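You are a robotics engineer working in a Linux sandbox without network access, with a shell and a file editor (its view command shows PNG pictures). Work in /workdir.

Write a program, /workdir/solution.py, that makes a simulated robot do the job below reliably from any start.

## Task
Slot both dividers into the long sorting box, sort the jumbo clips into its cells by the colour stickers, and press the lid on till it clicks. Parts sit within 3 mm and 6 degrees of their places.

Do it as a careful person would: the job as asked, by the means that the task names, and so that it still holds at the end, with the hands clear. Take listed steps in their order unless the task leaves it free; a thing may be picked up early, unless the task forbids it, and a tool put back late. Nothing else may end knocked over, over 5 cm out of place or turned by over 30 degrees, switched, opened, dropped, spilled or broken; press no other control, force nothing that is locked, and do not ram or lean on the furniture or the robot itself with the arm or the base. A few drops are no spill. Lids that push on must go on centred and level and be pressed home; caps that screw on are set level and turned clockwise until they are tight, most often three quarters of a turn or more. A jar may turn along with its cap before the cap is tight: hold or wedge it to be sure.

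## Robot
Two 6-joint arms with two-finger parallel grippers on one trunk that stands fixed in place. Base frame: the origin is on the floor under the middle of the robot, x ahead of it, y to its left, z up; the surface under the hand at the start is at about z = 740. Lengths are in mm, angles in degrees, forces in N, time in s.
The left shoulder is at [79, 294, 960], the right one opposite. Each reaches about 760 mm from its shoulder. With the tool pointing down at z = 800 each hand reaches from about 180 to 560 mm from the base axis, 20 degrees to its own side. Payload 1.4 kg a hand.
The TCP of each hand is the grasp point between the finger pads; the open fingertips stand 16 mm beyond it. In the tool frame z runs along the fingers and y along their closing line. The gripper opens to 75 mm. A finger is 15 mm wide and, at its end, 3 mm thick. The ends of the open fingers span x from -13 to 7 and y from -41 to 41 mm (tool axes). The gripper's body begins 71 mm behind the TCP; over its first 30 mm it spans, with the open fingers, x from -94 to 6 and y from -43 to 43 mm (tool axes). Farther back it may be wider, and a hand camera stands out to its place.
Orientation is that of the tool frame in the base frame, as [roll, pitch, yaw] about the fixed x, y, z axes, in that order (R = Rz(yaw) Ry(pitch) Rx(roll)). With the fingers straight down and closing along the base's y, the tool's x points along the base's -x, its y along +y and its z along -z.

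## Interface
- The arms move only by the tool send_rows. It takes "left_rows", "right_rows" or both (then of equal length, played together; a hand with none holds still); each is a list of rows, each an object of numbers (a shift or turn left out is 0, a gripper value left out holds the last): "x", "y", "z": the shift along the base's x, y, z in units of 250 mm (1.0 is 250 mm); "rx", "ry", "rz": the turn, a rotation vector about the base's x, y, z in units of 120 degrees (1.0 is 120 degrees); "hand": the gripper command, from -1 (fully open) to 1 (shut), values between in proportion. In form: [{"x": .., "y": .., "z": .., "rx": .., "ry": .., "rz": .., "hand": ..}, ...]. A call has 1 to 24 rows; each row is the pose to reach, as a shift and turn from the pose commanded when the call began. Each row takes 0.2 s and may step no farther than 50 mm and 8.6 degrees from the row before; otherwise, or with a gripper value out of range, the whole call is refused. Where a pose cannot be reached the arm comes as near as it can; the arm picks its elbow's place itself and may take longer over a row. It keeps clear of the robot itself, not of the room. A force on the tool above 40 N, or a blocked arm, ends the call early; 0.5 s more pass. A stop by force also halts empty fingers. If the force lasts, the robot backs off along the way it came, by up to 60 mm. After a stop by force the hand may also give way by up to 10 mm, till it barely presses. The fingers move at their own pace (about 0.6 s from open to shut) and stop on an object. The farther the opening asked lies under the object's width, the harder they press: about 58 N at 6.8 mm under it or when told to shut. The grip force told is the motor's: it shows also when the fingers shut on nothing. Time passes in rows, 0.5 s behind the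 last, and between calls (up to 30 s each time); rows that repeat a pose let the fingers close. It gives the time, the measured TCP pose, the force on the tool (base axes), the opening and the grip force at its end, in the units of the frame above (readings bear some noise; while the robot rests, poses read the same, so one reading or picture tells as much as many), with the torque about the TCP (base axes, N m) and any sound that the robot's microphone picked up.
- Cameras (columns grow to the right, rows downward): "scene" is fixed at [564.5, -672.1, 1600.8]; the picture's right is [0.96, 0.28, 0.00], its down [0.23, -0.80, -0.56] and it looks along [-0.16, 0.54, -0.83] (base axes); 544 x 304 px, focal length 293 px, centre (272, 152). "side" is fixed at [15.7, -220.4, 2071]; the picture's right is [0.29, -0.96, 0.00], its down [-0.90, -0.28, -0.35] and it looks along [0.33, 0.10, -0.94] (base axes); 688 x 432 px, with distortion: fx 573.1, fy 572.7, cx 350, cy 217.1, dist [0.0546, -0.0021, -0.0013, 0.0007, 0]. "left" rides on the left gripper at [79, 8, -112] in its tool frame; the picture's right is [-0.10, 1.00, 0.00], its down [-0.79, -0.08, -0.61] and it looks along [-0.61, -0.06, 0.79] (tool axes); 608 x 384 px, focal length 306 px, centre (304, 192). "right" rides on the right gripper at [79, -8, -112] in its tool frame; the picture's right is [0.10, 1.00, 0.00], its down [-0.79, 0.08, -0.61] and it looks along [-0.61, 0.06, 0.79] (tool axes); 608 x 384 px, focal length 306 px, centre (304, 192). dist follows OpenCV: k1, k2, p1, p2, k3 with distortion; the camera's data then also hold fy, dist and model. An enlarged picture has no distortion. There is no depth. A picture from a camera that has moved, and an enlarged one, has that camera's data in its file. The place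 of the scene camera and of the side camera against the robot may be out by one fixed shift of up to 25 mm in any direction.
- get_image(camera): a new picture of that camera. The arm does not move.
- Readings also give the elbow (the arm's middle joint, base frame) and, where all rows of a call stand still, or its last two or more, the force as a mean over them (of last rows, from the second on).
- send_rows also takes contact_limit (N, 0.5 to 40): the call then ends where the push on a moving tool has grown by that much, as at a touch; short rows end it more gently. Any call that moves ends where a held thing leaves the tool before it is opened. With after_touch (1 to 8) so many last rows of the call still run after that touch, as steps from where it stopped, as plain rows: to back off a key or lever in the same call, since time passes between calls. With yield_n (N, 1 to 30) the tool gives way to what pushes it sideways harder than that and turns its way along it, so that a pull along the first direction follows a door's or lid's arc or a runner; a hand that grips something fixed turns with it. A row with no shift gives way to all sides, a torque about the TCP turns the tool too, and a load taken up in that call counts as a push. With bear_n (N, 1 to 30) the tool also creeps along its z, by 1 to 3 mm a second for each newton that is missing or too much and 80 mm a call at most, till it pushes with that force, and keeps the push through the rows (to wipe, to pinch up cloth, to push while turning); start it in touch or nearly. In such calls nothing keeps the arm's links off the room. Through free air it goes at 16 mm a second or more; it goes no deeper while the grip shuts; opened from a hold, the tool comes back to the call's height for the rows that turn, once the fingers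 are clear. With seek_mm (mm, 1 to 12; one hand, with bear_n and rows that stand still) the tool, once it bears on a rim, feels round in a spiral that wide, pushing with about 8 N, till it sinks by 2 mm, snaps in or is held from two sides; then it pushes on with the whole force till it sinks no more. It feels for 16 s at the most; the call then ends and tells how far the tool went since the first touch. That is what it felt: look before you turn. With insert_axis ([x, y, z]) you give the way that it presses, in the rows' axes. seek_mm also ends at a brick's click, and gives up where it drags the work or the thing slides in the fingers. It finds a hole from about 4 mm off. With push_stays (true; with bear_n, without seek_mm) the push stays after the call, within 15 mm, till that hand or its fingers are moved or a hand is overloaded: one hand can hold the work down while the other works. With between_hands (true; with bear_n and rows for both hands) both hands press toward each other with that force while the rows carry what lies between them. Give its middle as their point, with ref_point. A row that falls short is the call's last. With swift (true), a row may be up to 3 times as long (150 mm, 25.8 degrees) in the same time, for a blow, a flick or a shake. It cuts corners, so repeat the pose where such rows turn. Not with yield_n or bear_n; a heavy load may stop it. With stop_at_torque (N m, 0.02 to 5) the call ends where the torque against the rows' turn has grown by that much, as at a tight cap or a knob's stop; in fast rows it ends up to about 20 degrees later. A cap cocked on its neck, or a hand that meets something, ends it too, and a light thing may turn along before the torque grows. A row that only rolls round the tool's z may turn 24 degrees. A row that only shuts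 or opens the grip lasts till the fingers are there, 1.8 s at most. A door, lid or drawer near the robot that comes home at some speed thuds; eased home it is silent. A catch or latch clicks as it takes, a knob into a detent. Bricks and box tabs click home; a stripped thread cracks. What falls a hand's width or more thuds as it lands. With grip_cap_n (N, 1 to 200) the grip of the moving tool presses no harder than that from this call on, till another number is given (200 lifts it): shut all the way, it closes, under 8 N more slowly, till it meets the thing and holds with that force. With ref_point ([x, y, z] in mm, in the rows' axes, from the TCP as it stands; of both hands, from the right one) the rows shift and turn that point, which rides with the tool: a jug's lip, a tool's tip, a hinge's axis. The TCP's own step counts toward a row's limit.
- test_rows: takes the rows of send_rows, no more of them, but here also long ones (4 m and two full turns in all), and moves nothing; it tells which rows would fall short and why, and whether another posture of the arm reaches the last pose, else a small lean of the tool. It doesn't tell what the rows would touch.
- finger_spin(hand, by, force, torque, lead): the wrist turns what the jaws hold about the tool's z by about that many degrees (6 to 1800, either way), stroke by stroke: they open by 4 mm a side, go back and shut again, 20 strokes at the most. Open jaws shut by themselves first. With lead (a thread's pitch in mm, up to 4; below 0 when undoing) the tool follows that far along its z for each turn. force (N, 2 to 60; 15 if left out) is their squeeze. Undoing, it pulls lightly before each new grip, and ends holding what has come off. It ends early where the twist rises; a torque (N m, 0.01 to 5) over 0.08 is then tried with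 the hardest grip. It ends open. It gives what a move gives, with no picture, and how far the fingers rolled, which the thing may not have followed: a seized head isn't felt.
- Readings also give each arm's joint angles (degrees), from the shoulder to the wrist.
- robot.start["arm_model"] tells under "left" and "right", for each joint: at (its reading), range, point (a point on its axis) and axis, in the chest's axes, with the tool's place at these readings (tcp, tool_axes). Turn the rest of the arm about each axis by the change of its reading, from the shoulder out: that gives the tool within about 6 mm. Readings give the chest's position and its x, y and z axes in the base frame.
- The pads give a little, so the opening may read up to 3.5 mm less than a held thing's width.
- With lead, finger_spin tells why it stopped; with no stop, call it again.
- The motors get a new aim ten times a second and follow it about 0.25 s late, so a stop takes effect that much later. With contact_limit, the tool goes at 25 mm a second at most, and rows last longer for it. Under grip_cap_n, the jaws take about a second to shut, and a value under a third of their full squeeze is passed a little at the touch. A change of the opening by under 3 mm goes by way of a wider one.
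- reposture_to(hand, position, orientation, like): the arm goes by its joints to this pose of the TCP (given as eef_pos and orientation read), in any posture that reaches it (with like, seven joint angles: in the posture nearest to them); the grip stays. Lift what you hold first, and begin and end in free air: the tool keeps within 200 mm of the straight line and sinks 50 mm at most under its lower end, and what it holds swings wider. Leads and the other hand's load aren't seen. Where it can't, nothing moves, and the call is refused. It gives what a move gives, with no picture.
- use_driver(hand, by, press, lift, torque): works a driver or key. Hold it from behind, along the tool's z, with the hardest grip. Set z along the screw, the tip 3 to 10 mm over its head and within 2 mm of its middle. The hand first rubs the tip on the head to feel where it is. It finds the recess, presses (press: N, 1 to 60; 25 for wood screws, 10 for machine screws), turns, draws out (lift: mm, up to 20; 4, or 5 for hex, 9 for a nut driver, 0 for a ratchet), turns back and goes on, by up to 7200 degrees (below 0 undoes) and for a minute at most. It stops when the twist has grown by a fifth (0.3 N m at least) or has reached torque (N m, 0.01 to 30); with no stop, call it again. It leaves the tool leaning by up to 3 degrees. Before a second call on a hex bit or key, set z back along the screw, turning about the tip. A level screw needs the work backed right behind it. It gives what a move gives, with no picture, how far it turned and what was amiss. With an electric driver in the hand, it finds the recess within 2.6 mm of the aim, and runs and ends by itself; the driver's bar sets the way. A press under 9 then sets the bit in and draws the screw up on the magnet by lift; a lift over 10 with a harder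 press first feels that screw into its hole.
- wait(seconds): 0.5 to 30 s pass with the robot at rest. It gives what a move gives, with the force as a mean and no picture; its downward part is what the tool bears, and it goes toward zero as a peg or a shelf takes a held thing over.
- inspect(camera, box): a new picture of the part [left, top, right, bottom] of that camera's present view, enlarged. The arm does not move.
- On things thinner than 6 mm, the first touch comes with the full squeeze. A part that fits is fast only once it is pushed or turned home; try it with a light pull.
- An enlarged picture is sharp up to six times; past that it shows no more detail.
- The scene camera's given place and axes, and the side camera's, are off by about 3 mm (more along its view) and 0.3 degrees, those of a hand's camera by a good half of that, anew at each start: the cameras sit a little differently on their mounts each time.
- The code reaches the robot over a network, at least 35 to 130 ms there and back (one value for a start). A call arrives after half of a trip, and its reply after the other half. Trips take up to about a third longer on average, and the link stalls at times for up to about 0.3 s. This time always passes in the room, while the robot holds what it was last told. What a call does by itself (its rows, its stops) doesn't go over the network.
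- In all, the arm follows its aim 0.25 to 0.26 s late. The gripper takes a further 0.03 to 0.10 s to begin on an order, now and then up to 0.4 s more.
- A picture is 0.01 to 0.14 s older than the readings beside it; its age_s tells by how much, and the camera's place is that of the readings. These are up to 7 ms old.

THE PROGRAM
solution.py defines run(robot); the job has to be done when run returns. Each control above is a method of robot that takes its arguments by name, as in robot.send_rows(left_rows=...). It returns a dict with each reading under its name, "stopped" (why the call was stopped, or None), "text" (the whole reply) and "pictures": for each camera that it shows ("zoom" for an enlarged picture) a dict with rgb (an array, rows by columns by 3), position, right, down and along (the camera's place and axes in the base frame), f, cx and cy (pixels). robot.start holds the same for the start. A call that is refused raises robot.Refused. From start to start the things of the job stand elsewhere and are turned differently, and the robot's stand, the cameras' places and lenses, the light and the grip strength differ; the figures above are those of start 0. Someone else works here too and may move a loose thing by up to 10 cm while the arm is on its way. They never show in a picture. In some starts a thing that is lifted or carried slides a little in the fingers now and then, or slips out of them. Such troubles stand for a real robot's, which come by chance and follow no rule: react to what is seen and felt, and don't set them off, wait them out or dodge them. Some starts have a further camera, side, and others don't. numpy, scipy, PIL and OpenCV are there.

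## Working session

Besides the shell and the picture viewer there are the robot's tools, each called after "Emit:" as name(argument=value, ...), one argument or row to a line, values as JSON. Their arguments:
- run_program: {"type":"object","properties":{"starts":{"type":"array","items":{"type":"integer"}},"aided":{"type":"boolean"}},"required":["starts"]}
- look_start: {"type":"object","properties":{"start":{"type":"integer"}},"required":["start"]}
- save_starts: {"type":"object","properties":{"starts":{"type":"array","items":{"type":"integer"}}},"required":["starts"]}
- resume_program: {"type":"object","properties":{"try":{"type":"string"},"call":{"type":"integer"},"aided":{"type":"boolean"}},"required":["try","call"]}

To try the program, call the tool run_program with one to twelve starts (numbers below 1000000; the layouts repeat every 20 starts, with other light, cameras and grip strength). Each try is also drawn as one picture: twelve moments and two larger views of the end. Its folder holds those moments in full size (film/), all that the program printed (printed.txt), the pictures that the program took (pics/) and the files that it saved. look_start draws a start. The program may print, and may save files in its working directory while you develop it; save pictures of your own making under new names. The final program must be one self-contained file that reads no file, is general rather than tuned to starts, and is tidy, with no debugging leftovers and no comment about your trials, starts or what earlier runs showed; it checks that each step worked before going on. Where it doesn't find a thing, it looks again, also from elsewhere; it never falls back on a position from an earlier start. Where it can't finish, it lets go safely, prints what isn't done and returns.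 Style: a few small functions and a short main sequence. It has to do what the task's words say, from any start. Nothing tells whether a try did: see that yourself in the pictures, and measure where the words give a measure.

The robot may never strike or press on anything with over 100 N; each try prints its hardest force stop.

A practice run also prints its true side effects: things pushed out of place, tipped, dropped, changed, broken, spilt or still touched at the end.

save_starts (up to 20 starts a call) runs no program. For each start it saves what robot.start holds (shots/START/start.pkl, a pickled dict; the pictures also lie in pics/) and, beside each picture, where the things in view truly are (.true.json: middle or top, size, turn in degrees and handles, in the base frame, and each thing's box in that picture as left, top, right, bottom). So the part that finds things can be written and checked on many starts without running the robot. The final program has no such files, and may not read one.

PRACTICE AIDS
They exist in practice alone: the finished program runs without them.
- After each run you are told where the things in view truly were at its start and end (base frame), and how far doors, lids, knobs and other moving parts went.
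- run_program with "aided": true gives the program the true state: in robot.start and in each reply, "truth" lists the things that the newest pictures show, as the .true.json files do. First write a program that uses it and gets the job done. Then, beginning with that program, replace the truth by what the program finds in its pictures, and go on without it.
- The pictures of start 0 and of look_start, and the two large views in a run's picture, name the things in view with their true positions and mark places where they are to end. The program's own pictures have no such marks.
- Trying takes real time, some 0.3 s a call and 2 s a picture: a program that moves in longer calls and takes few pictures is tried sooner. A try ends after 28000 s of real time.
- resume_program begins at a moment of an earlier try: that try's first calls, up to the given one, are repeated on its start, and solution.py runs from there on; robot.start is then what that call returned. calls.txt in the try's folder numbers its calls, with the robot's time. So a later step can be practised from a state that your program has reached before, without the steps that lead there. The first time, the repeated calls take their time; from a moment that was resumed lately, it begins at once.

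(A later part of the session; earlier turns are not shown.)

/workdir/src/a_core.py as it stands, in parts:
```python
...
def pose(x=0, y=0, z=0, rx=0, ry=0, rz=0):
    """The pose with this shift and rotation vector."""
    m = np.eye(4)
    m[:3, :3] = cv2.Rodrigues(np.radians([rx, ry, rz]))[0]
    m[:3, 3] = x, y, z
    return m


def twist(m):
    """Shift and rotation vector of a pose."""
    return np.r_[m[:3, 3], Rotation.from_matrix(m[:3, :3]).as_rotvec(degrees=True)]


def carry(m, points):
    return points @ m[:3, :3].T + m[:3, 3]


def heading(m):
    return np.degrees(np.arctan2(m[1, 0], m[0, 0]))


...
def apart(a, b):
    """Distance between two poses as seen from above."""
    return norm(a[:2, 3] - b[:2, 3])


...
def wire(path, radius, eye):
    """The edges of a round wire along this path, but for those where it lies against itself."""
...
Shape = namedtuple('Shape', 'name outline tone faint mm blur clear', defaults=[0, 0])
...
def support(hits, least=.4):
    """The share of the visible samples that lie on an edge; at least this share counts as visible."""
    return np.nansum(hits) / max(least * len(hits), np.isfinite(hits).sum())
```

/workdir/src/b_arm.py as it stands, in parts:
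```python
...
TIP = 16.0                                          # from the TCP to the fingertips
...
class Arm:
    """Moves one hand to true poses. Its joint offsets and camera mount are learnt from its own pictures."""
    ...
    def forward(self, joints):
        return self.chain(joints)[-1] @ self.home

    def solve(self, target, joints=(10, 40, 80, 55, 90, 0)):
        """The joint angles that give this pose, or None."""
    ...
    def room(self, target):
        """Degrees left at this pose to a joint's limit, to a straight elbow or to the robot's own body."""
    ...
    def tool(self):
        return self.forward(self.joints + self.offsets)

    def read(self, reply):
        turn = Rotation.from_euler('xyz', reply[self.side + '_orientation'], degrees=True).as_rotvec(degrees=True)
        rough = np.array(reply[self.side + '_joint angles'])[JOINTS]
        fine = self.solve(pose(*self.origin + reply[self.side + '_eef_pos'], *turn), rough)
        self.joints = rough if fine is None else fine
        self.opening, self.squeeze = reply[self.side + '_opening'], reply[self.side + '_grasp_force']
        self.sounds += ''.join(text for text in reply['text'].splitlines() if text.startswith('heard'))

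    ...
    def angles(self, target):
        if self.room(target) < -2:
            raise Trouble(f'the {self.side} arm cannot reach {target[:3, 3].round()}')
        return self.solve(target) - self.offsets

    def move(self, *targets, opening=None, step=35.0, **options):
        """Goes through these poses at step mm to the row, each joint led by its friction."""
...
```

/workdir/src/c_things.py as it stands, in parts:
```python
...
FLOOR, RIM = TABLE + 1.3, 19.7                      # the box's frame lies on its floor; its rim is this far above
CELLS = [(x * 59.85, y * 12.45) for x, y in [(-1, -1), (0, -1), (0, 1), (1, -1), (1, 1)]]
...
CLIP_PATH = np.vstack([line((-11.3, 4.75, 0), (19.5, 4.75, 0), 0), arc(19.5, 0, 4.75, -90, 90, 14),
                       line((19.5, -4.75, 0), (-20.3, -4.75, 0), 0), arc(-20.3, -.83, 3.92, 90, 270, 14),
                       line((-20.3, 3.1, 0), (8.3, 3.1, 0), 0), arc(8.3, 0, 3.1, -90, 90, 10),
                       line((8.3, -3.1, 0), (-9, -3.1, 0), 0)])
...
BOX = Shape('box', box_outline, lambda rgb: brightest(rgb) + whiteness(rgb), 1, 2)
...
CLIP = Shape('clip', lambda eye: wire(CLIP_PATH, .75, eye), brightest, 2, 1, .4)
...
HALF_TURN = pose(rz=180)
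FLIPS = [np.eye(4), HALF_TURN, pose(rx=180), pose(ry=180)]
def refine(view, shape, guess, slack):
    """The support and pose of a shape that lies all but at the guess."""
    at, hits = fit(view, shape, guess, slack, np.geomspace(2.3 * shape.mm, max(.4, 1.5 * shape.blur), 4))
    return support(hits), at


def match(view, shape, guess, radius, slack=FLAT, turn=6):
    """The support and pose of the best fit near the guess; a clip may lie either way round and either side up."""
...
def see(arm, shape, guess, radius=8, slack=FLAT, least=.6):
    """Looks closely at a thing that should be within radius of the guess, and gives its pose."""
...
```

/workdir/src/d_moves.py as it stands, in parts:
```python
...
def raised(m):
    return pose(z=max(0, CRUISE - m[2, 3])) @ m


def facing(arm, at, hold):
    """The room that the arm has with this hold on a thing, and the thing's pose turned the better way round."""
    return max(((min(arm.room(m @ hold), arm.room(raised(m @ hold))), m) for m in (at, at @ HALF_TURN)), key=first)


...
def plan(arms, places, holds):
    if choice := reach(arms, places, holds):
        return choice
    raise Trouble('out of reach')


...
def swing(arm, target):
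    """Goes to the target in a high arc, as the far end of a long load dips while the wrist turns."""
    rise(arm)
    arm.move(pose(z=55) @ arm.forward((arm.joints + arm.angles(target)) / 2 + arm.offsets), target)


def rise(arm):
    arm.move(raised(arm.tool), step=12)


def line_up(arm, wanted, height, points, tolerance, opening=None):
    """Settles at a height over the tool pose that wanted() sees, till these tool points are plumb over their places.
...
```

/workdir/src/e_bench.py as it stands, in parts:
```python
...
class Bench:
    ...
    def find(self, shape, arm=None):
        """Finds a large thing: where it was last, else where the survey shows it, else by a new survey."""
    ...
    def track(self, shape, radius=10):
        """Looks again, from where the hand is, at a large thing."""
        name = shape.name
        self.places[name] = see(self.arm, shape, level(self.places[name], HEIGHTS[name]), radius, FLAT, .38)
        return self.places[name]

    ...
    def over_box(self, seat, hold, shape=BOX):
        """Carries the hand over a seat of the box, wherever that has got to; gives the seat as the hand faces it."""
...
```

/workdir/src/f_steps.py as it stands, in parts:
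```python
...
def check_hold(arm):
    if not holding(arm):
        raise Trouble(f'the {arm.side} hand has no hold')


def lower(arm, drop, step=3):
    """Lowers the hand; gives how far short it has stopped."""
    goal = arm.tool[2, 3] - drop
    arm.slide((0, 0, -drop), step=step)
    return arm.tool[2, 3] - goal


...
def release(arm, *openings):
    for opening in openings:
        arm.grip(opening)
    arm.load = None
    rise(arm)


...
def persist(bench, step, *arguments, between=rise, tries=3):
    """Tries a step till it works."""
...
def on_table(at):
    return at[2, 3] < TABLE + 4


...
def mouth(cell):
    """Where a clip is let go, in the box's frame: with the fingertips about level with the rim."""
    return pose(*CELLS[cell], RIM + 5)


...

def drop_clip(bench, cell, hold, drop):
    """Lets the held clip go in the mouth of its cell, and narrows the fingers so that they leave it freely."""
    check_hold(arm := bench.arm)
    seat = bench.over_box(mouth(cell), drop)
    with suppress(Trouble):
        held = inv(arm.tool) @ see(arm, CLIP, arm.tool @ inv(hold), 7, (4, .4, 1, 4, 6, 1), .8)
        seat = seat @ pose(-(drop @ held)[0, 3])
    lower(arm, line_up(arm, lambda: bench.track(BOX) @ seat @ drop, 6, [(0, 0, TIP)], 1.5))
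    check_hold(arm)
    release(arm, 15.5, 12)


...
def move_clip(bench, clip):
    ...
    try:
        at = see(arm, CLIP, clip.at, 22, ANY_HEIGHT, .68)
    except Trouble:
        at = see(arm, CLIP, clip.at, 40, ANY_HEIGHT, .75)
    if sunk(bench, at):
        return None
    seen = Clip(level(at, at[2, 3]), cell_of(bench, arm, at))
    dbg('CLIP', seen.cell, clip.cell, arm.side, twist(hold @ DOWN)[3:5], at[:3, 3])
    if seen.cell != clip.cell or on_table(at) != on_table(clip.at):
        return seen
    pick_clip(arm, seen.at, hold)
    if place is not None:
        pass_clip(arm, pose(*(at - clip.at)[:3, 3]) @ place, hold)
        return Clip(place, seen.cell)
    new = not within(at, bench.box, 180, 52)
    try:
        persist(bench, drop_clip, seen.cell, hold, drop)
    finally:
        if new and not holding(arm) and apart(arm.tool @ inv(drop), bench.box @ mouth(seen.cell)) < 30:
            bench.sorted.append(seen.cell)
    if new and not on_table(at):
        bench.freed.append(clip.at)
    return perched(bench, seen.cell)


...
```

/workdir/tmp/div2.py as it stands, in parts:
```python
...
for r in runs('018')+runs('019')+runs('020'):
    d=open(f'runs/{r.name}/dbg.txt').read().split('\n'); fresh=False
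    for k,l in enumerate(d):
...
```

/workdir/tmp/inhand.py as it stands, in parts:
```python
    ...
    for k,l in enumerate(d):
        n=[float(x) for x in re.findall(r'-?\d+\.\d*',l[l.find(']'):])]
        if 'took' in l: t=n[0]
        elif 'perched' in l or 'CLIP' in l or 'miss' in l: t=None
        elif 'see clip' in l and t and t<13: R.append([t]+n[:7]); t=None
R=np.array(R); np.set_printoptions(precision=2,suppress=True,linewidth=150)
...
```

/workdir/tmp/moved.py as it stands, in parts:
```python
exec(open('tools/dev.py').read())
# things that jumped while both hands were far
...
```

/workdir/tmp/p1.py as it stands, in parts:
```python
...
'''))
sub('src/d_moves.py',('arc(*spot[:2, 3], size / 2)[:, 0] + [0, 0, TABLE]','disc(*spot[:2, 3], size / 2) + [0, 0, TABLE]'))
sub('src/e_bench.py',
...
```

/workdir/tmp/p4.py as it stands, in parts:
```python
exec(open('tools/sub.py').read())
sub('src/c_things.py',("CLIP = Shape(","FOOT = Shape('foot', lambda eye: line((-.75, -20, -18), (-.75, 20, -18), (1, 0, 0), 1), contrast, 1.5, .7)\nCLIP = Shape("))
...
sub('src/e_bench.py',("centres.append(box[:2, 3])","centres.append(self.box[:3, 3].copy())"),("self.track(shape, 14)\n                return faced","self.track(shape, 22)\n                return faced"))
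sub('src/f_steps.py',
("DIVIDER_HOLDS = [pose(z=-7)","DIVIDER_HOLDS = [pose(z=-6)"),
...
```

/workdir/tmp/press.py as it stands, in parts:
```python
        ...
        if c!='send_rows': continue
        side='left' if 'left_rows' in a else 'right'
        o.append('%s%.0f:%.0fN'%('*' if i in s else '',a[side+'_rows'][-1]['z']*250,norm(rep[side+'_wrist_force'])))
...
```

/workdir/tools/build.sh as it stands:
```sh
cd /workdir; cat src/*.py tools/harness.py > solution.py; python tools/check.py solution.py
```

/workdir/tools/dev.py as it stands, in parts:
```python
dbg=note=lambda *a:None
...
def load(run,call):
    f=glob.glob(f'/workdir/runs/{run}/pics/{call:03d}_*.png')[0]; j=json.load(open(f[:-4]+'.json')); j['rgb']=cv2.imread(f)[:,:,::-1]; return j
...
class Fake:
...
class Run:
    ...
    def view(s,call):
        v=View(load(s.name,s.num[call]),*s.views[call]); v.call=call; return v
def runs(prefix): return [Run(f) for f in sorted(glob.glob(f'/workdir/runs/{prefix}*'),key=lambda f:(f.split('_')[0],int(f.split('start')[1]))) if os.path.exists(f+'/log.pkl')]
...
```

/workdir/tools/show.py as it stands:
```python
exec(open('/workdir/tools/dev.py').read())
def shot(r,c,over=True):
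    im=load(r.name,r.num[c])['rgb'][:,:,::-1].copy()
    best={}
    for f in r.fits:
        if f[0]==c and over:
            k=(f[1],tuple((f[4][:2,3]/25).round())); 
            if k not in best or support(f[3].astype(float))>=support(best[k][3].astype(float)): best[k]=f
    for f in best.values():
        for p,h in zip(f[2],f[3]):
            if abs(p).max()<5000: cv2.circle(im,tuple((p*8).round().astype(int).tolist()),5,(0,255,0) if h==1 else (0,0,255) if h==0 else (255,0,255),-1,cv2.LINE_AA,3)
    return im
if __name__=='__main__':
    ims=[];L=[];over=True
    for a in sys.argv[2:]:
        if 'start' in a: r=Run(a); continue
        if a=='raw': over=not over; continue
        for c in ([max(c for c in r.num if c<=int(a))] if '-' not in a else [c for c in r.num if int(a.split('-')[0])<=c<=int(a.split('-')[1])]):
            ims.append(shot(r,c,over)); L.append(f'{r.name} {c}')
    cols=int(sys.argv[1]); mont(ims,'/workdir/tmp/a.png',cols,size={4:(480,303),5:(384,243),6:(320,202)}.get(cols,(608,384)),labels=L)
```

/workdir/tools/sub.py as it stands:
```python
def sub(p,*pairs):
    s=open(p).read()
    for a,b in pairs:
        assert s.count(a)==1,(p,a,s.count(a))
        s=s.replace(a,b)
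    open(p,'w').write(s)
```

```bash
cd /workdir && python - <<'E'
exec(open('tools/dev.py').read())
r=Run('021_start196')
for i in list(range(505,510))+list(range(632,638)):
    c,a,rep=r.log[i]; T=rep.get('truth'); T=T['things'] if isinstance(T,dict) else T
    if c=='send_rows': print(i,len(a['right_rows']),rep['t'],rep.get('right_eef_pos'),rep.get('right_orientation'),rep.get('right_opening'),rep['right_grasp_force'],[(t['centre'],t['yaw'],t['tilt']) for t in T or [] if 'lid' in t['name']])
print(r.log[636][2]['text'][:300])
arm=Arm(Fake(14),'right'); r=Run('021_start194'); print([l for l in open('runs/021_start194/dbg.txt') if 'calibrated right' in l][0][:90])
arm.read(r.log[298][2]); print(arm.solve(raised(arm.tool)), arm.solve(arm.tool))
E
cat > tmp/inhand2.py <<'E'
exec(open('tools/dev.py').read())
import re
R=[]
for r in runs('021')[::2]:
    d=open(f'runs/{r.name}/dbg.txt').read().split('\n'); t=None
    for k,l in enumerate(d):
        n=[float(x) for x in re.findall(r'-?\d+\.\d*',l[l.find(']'):])]
        if 'short' in l: sh=n[0]
        if 'took' in l: t=n[0]
        elif 'perched' in l or 'CLIP' in l or 'miss' in l: t=None
        elif 'see clip' in l and t and 5<t<13:
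            c=int(l[1:l.find(']')]); v=r.view(c); rep=r.log[c-2][2]; side='left' if 'left_rows' in r.log[c-2][1] else 'right'
            F=[f for f in r.fits if f[0]==c and f[1]=='clip']; j=int(np.argmax([support(f[3].astype(float)) for f in F])); at=F[j][4]@FLIPS[j//3%4]
            guess=pose(z=-sh)@at@inv(pose(*n[1:7]))
            s,a=match(v,CLIP,guess,7,(4,.4,1,4,6,1)); R.append([c,t,sh,n[0],s,*twist(inv(guess)@a)]); t=None
            if s<.75 or abs(R[-1][5])>3: print(r.name,np.array(R[-1]))
print(np.percentile(R,[0,2,10,50,90,98,100],axis=0))
E
time python tmp/inhand2.py
```

```text
505 5 657.5 [434.0, -454.5, 758.3] [178.2, 13.0, 175.9] 68.6 0.1 [([468.0, -456.0, 744.0], -2.0, 0)]
506 1 659.3 [433.6, -453.9, 757.3] [178.4, 12.8, 175.9] 54.6 19.4 [([468.0, -457.0, 745.0], -2.0, 0)]
507 5 660.9 [434.2, -454.1, 806.1] [178.3, 12.6, 175.9] 54.6 19.6 [([468.0, -457.0, 792.0], -2.0, 0)]
508 2 661.8 [433.8, -453.9, 805.7] [178.3, 12.4, 175.9] 54.6 19.4 [([468.0, -457.0, 792.0], -2.0, 0)]
509 14 665.2 [387.0, -159.9, 804.6] [178.0, 13.8, -107.7] 54.6 19.9 [([398.0, -125.0, 792.0], 74.0, 0)]
632 4 789.8 [434.9, -454.7, 757.1] [178.3, 12.6, 175.9] 67.8 0.1 [([470.0, -458.0, 744.0], -2.0, 0)]
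633 1 791.3 [435.0, -454.9, 756.7] [178.6, 12.6, 176.0] 54.6 19.2 [([470.0, -458.0, 744.0], -2.0, 0)]
634 6 793.1 [434.9, -455.7, 804.5] [178.6, 12.4, 176.1] 54.6 19.8 [([470.0, -458.0, 791.0], -2.0, 0)]
635 2 794.1 [434.7, -455.9, 804.4] [178.6, 12.4, 176.0] 54.6 19.9 [([470.0, -458.0, 791.0], -2.0, 0)]
636 14 796.9 [430.1, -254.4, 843.5] [177.8, 12.4, -135.0] 50.6 0.0 [([416.0, -284.0, 755.0], 23.0, 157)]
637 2 797.8 [430.2, -254.5, 843.5] [177.8, 12.4, -135.0] 50.6 0.1 [([416.0, -284.0, 755.0], 23.0, 157)]
t: 796.9
left_eef_pos: [245.6, 469.6, 953.3]
left_orientation: [179.5, 1.4, -149.2]
left_wrist_force: [-1.1, -0.2, 0.1]
left_ft_torque: [0.02, 0.0, -0.04]
left_opening: 16.5
left_grasp_force: 0.1
left_joint angles: [-40.5, 3.9, 0.0, 106.4, 68.2, 90.2, -9.8]
left_elbow: [87.9, 323.6, 1222.5]
right_ee
[36] calibrated right True [-0.    0.25 -0.58 -0.19 -0.04  2.26] [ 458.68 -157.34  740.97 
[ 46.91  79.4   17.05  73.07  56.82 -72.92] [ 46.91  77.87  30.07  61.57  56.82 -72.92]
021_start180 [170.     9.8    5.17   0.71   0.71   2.85   0.24  -0.32   0.74   0.11   0.49]
021_start180 [230.     9.8    4.24   0.84   0.78   4.93  -0.82   0.23  -0.9   -2.55  -0.96]
021_start180 [258.    10.     5.9    0.56   0.65   1.63  -0.91  -0.12   0.2   -1.18  -2.43]
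021_start180 [316.     9.6    5.59   0.5    0.85  -4.67   0.43  -0.28  -1.8   -0.97  -1.6 ]
021_start180 [340.     9.9    3.91   0.68   0.69  -0.76  -0.15  -0.46   0.01   0.49  -1.53]
021_start180 [386.     9.9    6.15   0.77   0.72   1.47   0.48  -0.29  -3.05   0.2   -0.65]
021_start187 [217.    10.2    3.74   0.71   0.71   2.21   0.3    0.85   2.01  -1.06   0.02]
021_start187 [243.     9.6    4.35   0.57   0.61   0.02   0.34  -0.37  -3.13   0.88  -0.41]
021_start187 [267.     9.7    2.78   0.66   0.63   1.91  -0.79   0.19   0.89  -1.4   -3.41]
021_start187 [289.    10.1    3.55   0.62   0.63   0.66  -1.03  -0.02  -0.1   -0.43  -2.28]
021_start187 [341.     9.8    2.96   0.65   0.68   1.87   0.26  -0.22  -0.42   0.47  -2.16]
021_start187 [387.    10.2    3.05   0.72   0.73   0.49  -0.01  -0.23  -0.31   1.19   0.11]
021_start190 [183.     9.7    4.52   0.67   0.62   0.09   0.24  -0.36  -0.79   1.09  -0.3 ]
021_start190 [255.    10.     4.2    0.6    0.61   2.61   0.07  -0.13   0.13   0.46   0.1 ]
021_start190 [281.    10.2    3.49   0.62   0.7   -1.6   -1.07  -0.1    1.31  -0.21  -3.68]
021_start190 [333.     9.4    5.2    0.61   0.72   0.98  -0.39  -0.31   0.25  -1.17  -0.44]
021_start190 [359.     9.8    5.7    0.62   0.64   1.09  -0.1   -0.05   1.78  -1.25  -0.24]
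021_start190 [381.    10.2    6.94   0.62   0.68  -0.88   0.05   0.36   0.17   0.33  -1.07]
021_start193 [221.    10.     4.22   0.7    0.7    0.56   0.05  -0.13   0.42  -0.1   -0.14]
021_start193 [273.    10.     3.75   0.58   0.6   -0.72   0.09  -0.32  -0.19   3.42   0.32]
021_start193 [297.     9.6    4.49   0.58   0.48   1.32   0.79  -0.16   0.05  -0.82  -1.74]
021_start193 [323.    10.1    3.73   0.66   0.7   -0.47   0.08   0.03  -0.29   0.02   0.36]
021_start193 [347.    10.2    2.45   0.59   0.62   0.15  -0.1   -0.47  -1.36   2.06  -0.26]
021_start193 [397.     9.8    6.21   0.65   0.8    4.59   1.11  -0.39  -2.95  -2.81  -0.01]
021_start196 [195.     9.4    4.89   0.6    0.76   3.4    0.28  -0.15  -0.71  -0.84  -0.27]
021_start196 [219.     9.8    4.02   0.73   0.64   2.     0.21   0.15  -0.43   0.51  -1.76]
021_start196 [273.    10.     3.39   0.71   0.65   1.94   0.1   -0.04  -0.64   1.36   0.05]
021_start196 [319.     9.9    6.93   0.62   0.78   7.5    0.82   0.13   0.79   0.22  -1.51]
[[159.     9.4    2.45   0.5    0.48  -4.67  -1.07  -0.89  -4.06  -2.81  -3.68]
 [168.68   9.4    2.57   0.55   0.59  -1.97  -1.03  -0.72  -3.24  -2.77  -3.44]
 [193.8    9.6    3.     0.58   0.62  -0.88  -0.63  -0.54  -2.96  -1.3   -2.  ]
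 [295.    10.     4.35   0.67   0.73   0.51   0.12  -0.23  -0.29  -0.09  -0.24]
 [386.6   10.2    6.19   0.78   0.94   2.76   0.46   0.21   1.14   1.2    0.24]
 [465.    10.34   6.96   0.86   0.99   5.24   0.85   0.45   2.65   2.22   0.55]
 [509.    10.6    7.12   0.9    1.     7.5    1.11   0.85   3.12   3.42   1.  ]]
real	1m6.852s
user	1m6.355s
sys	0m0.195s
```

```bash
cd /workdir; rm -f tmp/a.png; python tools/show.py 3 raw 021_start187 243 289 021_start190 183 021_start193 297 021_start196 319 459
```

```text
(no output)
```

View /workdir/tmp/a.png

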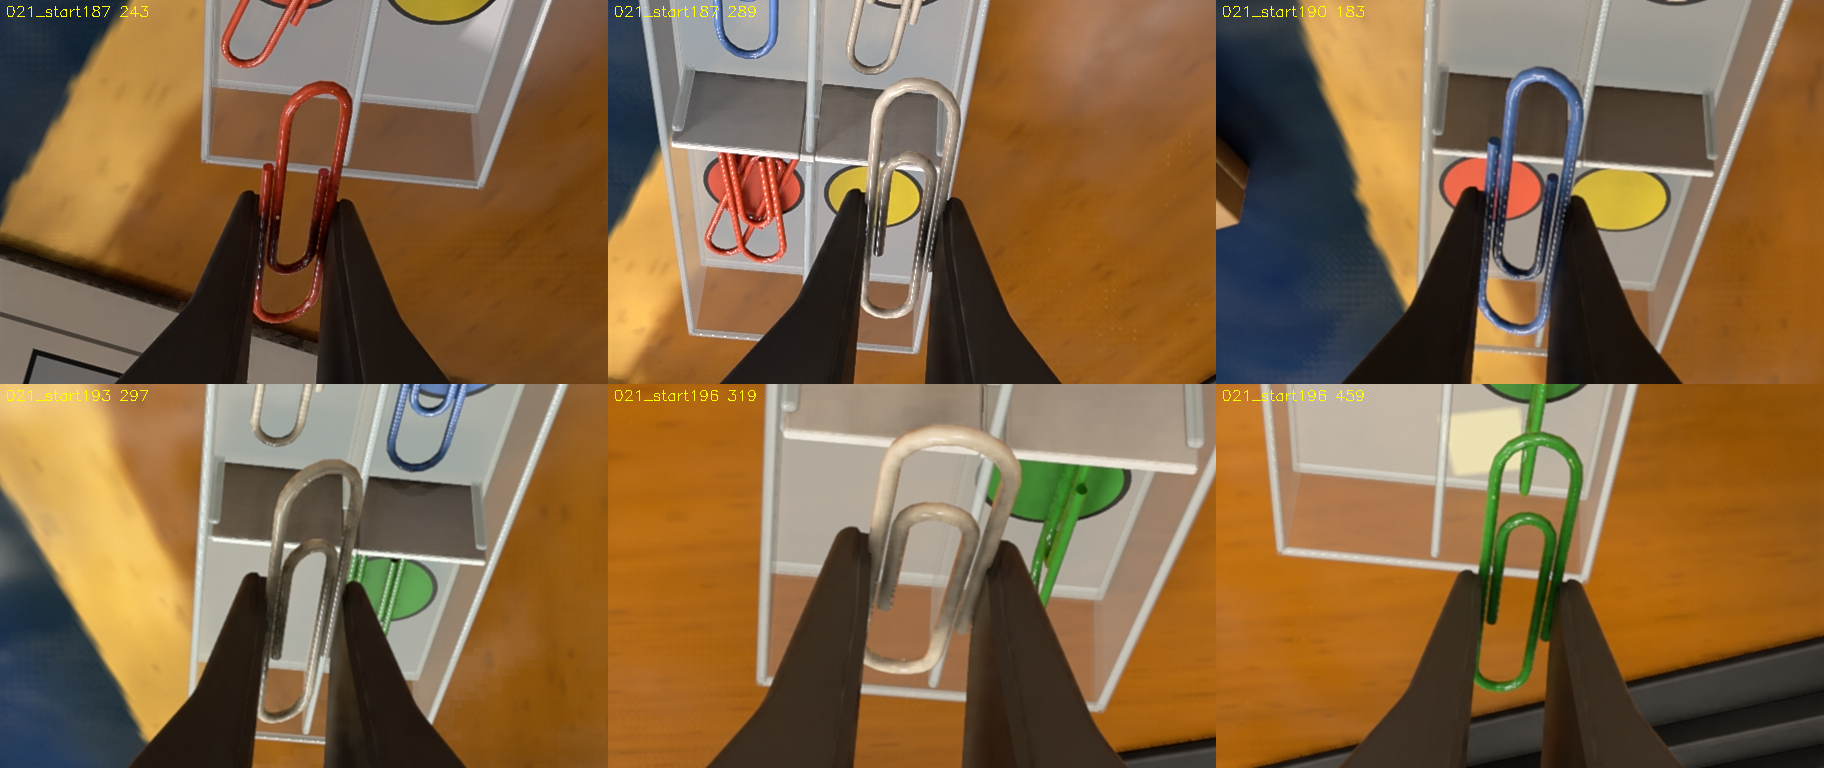

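```bash
cd /workdir && cat > tmp/inhand2.py <<'E'
exec(open('tools/dev.py').read())
import re
R=[]
BENDS=Shape('clip',lambda eye: wire(CLIP_PATH[abs(CLIP_PATH[:,1,1])>.3],.75,eye),contrast,1,.5,.3)
for r in runs('021')[int(sys.argv[1])::2]:
    d=open(f'runs/{r.name}/dbg.txt').read().split('\n'); t=None
    for k,l in enumerate(d):
        n=[float(x) for x in re.findall(r'-?\d+\.\d*',l[l.find(']'):])]
        if 'short' in l: sh=n[0]
        if 'took' in l: t=n[0]
        elif 'perched' in l or 'CLIP' in l or 'miss' in l: t=None
        elif 'see clip' in l and t and t<13:
            c=int(l[1:l.find(']')]); v=r.view(c)
            F=[f for f in r.fits if f[0]==c and f[1]=='clip']; j=int(np.argmax([support(f[3].astype(float)) for f in F])); at=F[j][4]@FLIPS[j//3%4]
            guess=pose(z=-4.5)@at@inv(pose(*n[1:7]))
            res=sorted([refine(v,BENDS,guess@pose(x)@f,(2,.3,1,3,4,.7)) for x in np.arange(-7.5,8,1.5) for f in FLIPS],key=first,reverse=True)
            s,a=res[0]; alt=next(s2 for s2,a2 in res if apart(a,a2)>2.5)
            R.append([c,t,sh,s,alt,*(inv(guess)@a)[:3,3]]); t=None
            if R[-1][1]>5 and abs(R[-1][5])>2.5 or R[-1][1]<5 and s>.6: print(r.name,np.array(R[-1]))
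R=np.array(R); print(np.percentile(R[R[:,1]>5],[0,10,50,90,100],axis=0))
E
time (python tmp/inhand2.py 0 > tmp/o0 & python tmp/inhand2.py 1 > tmp/o1; wait); cat tmp/o0 tmp/o1
```

```text
021_start180 [170.     9.8    5.17   0.71   0.67   7.37   0.16   0.15]
021_start180 [230.     9.8    4.24   0.72   0.45   3.19   0.08   0.07]
021_start180 [258.    10.     5.9    0.83   0.83  -6.93  -0.11   0.06]
021_start187 [217.    10.2    3.74   0.68   0.61   4.19   0.23   0.28]
021_start187 [267.     9.7    2.78   0.87   0.6    3.67   0.04   0.07]
021_start187 [341.     9.8    2.96   0.86   0.44   2.8    0.08  -0.14]
021_start190 [381.    10.2    6.94   0.72   0.61   7.43   0.1   -0.36]
021_start193 [297.     9.6    4.49   0.65   0.65   4.6    0.06   0.1 ]
021_start196 [195.     9.4    4.89   0.73   0.69   2.76   0.01  -0.13]
021_start196 [319.     9.9    6.93   1.     1.    -2.93   0.01   0.07]
021_start196 [364.     9.9    7.12   0.94   0.62  -3.12  -0.14  -0.27]
021_start196 [459.    10.1    6.46   0.94   0.65  -3.32   0.26   0.13]
[[159.     9.4    2.45   0.62   0.41  -6.93  -0.27  -0.49]
 [193.8    9.6    3.     0.69   0.49  -2.01  -0.13  -0.33]
 [295.    10.     4.35   0.85   0.6    0.35   0.02   0.06]
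 [386.6   10.2    6.19   0.95   0.75   3.48   0.16   0.23]
 [509.    10.6    7.12   1.     1.     7.43   0.26   0.57]]
021_start183 [237.     9.7    6.01   1.     0.47  -2.92  -0.    -0.15]
021_start183 [460.     9.7    4.62   0.82   0.41  -2.56  -0.05  -0.26]
021_start188 [158.     9.7    4.33   0.63   0.44   2.88   0.    -0.05]
021_start188 [228.     9.5    4.13   0.62   0.59   5.2    0.15  -0.08]
021_start188 [330.    10.     2.18   0.7    0.56   3.47   0.1   -0.17]
021_start188 [356.     9.8    3.32   0.78   0.5    3.28   0.02   0.02]
021_start192 [171.    10.2    5.56   0.89   0.58  -2.69   0.08   0.06]
021_start192 [353.    10.1    6.36   1.     0.77  -3.9   -0.04   0.18]
021_start194 [248.     9.7    2.17   0.83   0.72   6.22  -0.13  -0.12]
[[158.     9.3    2.17   0.61   0.41  -3.9   -0.26  -0.69]
 [182.     9.7    3.64   0.65   0.47  -2.37  -0.12  -0.33]
 [275.     9.9    4.3    0.83   0.56   0.24   0.    -0.12]
 [382.    10.4    5.56   1.     0.64   2.88   0.15   0.15]
 [486.    10.5    6.36   1.     0.77   6.22   0.38   0.61]]
real	0m23.151s
user	0m43.653s
sys	0m0.507s
```

```bash
cd /workdir && cat > tmp/drops.py <<'E'
exec(open('tools/dev.py').read())
R=[]
for r in sum([runs(p) for p in sys.argv[1:]],[]):
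    for n in r.notes:
        if n[1]!='cell': continue
        i=n[0]
        while not (r.log[i][0]=='send_rows' and abs(list(r.log[i][1].values())[0][-1].get('hand',0)-(1-15.5/37.5))<1e-3): i-=1
        c,a,rep=r.log[i-1]; side=list(a)[0][:-5]; T=rep['truth']; T=T['things'] if isinstance(T,dict) else T
        b=[t for t in T if 'sorting box' in t['name']][0]; cell=pose(*b['centre'][:2],FLOOR,rz=b['yaw'])
        if abs((heading(cell)-heading(n[2])+180)%360-180)>90: cell=cell@HALF_TURN
        cell=cell@pose(*CELLS[n[3]]); yaw=rep[side+'_orientation'][2]+180
        if abs((heading(cell)-yaw+180)%360-180)>90: cell=cell@HALF_TURN
        t=max([t for t in T if 'clip' in t['name']],key=lambda t:t['centre'][2]); p=carry(inv(cell),np.array(t['centre']))
        R.append([rep[side+'_opening'],rep[side+'_orientation'][1],*p,t['tilt'],t['foot_top_z'][0]-FLOOR])
        if abs(p[0])>4: print(r.name,i,np.array(R[-1]))
R=np.array(R); print(len(R)); print(np.percentile(R[R[:,0]>5],[0,3,10,50,90,97,100],axis=0)); print(np.percentile(R[R[:,0]<5],[0,50,100],axis=0))
E
python tmp/drops.py 020 021
```

```text
020_start161 300 [10.1  21.5   4.24  0.37 20.7   1.   18.7 ]
020_start162 275 [ 1.   22.8  -4.92 -0.54 28.7  90.   20.7 ]
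020_start164 372 [ 9.8  25.7  -4.1   1.08 21.7   6.   19.7 ]
020_start164 417 [ 9.6  19.4   6.73  0.94 21.7   5.   20.7 ]
020_start166 348 [ 9.8  28.   -4.14  1.02 20.7  16.   15.7 ]
020_start178 170 [ 9.7  22.6   4.46 -0.75 21.7   5.   19.7 ]
020_start179 395 [ 0.9  19.7  -4.23  0.01 25.7  90.   19.7 ]
021_start180 321 [ 9.6  27.8  -4.38  0.81 21.7   9.   16.7 ]
021_start190 238 [ 9.8  20.6   4.89  0.89 20.7   1.   19.7 ]
021_start192 256 [ 0.8  19.7  -7.87 -0.83 25.7  90.   19.7 ]
021_start192 308 [10.3  27.6  -4.29 -0.07 21.7   2.   20.7 ]
021_start196 466 [10.1  19.4   6.89  1.49 20.7   1.   19.7 ]
195
[[ 9.1   5.5  -4.38 -3.13 16.7   0.   14.7 ]
 [ 9.4   7.76 -3.85 -1.76 19.7   0.   17.7 ]
 [ 9.6  18.19 -3.14 -1.22 20.7   1.   18.7 ]
 [ 9.9  20.9  -1.11  0.11 22.7   2.5  20.7 ]
 [10.2  28.42  1.68  1.22 24.7  18.1  22.7 ]
 [10.3  30.9   3.58  1.61 25.7  24.   23.7 ]
 [10.6  31.2   6.89  2.15 28.7  29.   24.7 ]]
[[ 0.4  14.5  -7.87 -0.83 23.7  89.   17.7 ]
 [ 0.7  20.1  -1.86  0.01 25.7  90.   19.7 ]
 [ 1.1  24.8   0.27  0.67 28.7  91.   22.7 ]]
```

```bash
cd /workdir && sed -i 's/^            R.append(\[c,t,sh,s,alt/            Z.append((r.name,c,t,sh,s,(inv(guess)@a)[0,3])); R.append([c,t,sh,s,alt/; s/^R=\[\]/R=[];Z=[]/' tmp/inhand2.py && echo "pickle.dump(Z,open('tmp/z'+sys.argv[1],'wb'))" >> tmp/inhand2.py && (python tmp/inhand2.py 0 > tmp/o0 & python tmp/inhand2.py 1 > tmp/o1; wait); sed 's/^        if abs(p\[0\])>4.*/        Z.append((r.name,i,p[0]))/; s/^R=\[\]/R=[];Z=[]/; /^R=np.array/d' tmp/drops.py > tmp/drops2.py; cat >> tmp/drops2.py <<'E'
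import re
M=pickle.load(open('tmp/z0','rb'))+pickle.load(open('tmp/z1','rb')); Q=[]
for name,i,x in Z:
    m=[m for m in M if m[0]==name and m[1]<i][-1]; d=open(f'runs/{name}/dbg.txt').read().split('\n')
    mi=[float(re.findall(r'-?\d+\.\d*',l)[0]) for l in d if 'miss' in l and int(l[1:l.find(']')])<i]; mp=[float(re.findall(r'-?\d+\.\d*',l)[0]) for l in d if 'miss' in l and int(l[1:l.find(']')])<m[1]]
    Q.append([*m[2:],x-mi[-1],mp[-1],mi[-1],x])
Q=np.array(Q); F=Q[(Q[:,0]>5)&(Q[:,2]>.8)&(Q[:,4]<2.5)]; print(len(F),'t short s meas true-miss pickmiss miss true'); print(F.mean(0),F.std(0)); print(np.corrcoef(F.T)[[4,7]])
E
python tmp/drops2.py 021
```

```text
48 t short s meas true-miss pickmiss miss true
[ 9.99  4.47  0.91 -0.23 -1.03  0.09 -0.11 -1.14] [0.24 1.17 0.06 2.07 1.51 0.64 0.55 1.39]
[[ 0.01 -0.18 -0.15  0.33  1.    0.28 -0.39  0.93]
 [-0.06 -0.25 -0.12  0.39  0.93  0.29 -0.02  1.  ]]
```

```bash
cd /workdir && python - <<'E'
exec(open('tools/sub.py').read())
sub('src/d_moves.py',
('''    """Goes to the target in a high arc, as the far end of a long load dips while the wrist turns."""
    rise(arm)
    arm.move(pose(z=55) @ arm.forward((arm.joints + arm.angles(target)) / 2 + arm.offsets), target)
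''','''    """Goes to the target in an arch, as the far end of a long load dips while the wrist turns."""
    rise(arm)
    halfway = arm.forward((arm.joints + arm.angles(target)) / 2 + arm.offsets)
    arm.move(pose(z=norm(twist(inv(arm.tool) @ target)[3:]) / 3) @ halfway, target)
'''),
('''    arm.move(raised(arm.tool), step=12)
''','''    """Lifts the hand straight up, or as nearly so as its reach allows."""
    inward = arm.points[0, :2] - arm.tool[:2, 3]
    ways = [raised(pose(*inward * share) @ arm.tool) for share in (0, .01, -.02, .03, -.06)]
    arm.move(max(ways, key=lambda m: min(arm.room(m), 0)), step=12)
'''))
sub('src/f_steps.py',
('''def drop_clip(bench, cell, hold, drop):
    """Lets the held clip go in the mouth of its cell, and narrows the fingers so that they leave it freely."""
    check_hold(arm := bench.arm)
    seat = bench.over_box(mouth(cell), drop)
    with suppress(Trouble):
        held = inv(arm.tool) @ see(arm, CLIP, arm.tool @ inv(hold), 7, (4, .4, 1, 4, 6, 1), .8)
        seat = seat @ pose(-(drop @ held)[0, 3])
    lower(arm, line_up(arm, lambda: bench.track(BOX) @ seat @ drop, 6, [(0, 0, TIP)], 1.5))
    check_hold(arm)
    release(arm, 15.5, 12)
''','''def drop_clip(bench, cell, hold):
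    """Lets the held clip go in the mouth of its cell, and narrows the fingers so that they leave it freely.

    A clip that is held on its edge is let go aslant, so that it falls flat."""
    check_hold(arm := bench.arm)
    if on_edge := arm.opening < 5:
        _, hold = plan([arm], [bench.box @ mouth(cell)], [pose(y=a / 8, rx=a) @ hold for a in (16, -16, 0)])
    seat = bench.over_box(mouth(cell), hold) @ pose(1.3)
    lower(arm, line_up(arm, lambda: bench.track(BOX) @ seat @ hold, 6, [(0, 0, TIP)], 1.5))
    check_hold(arm)
    release(arm, *([9] if on_edge else [15.5, 12]))
'''),
("persist(bench, drop_clip, seen.cell, hold, drop)","persist(bench, drop_clip, seen.cell, drop)"),
("on_table(at) != on_table(clip.at):","on_table(at) != on_table(clip.at) or facing(arm, seen.at, hold)[0] < 3:"))
E
sh tools/build.sh
```

```text
unused ['_sys']
```

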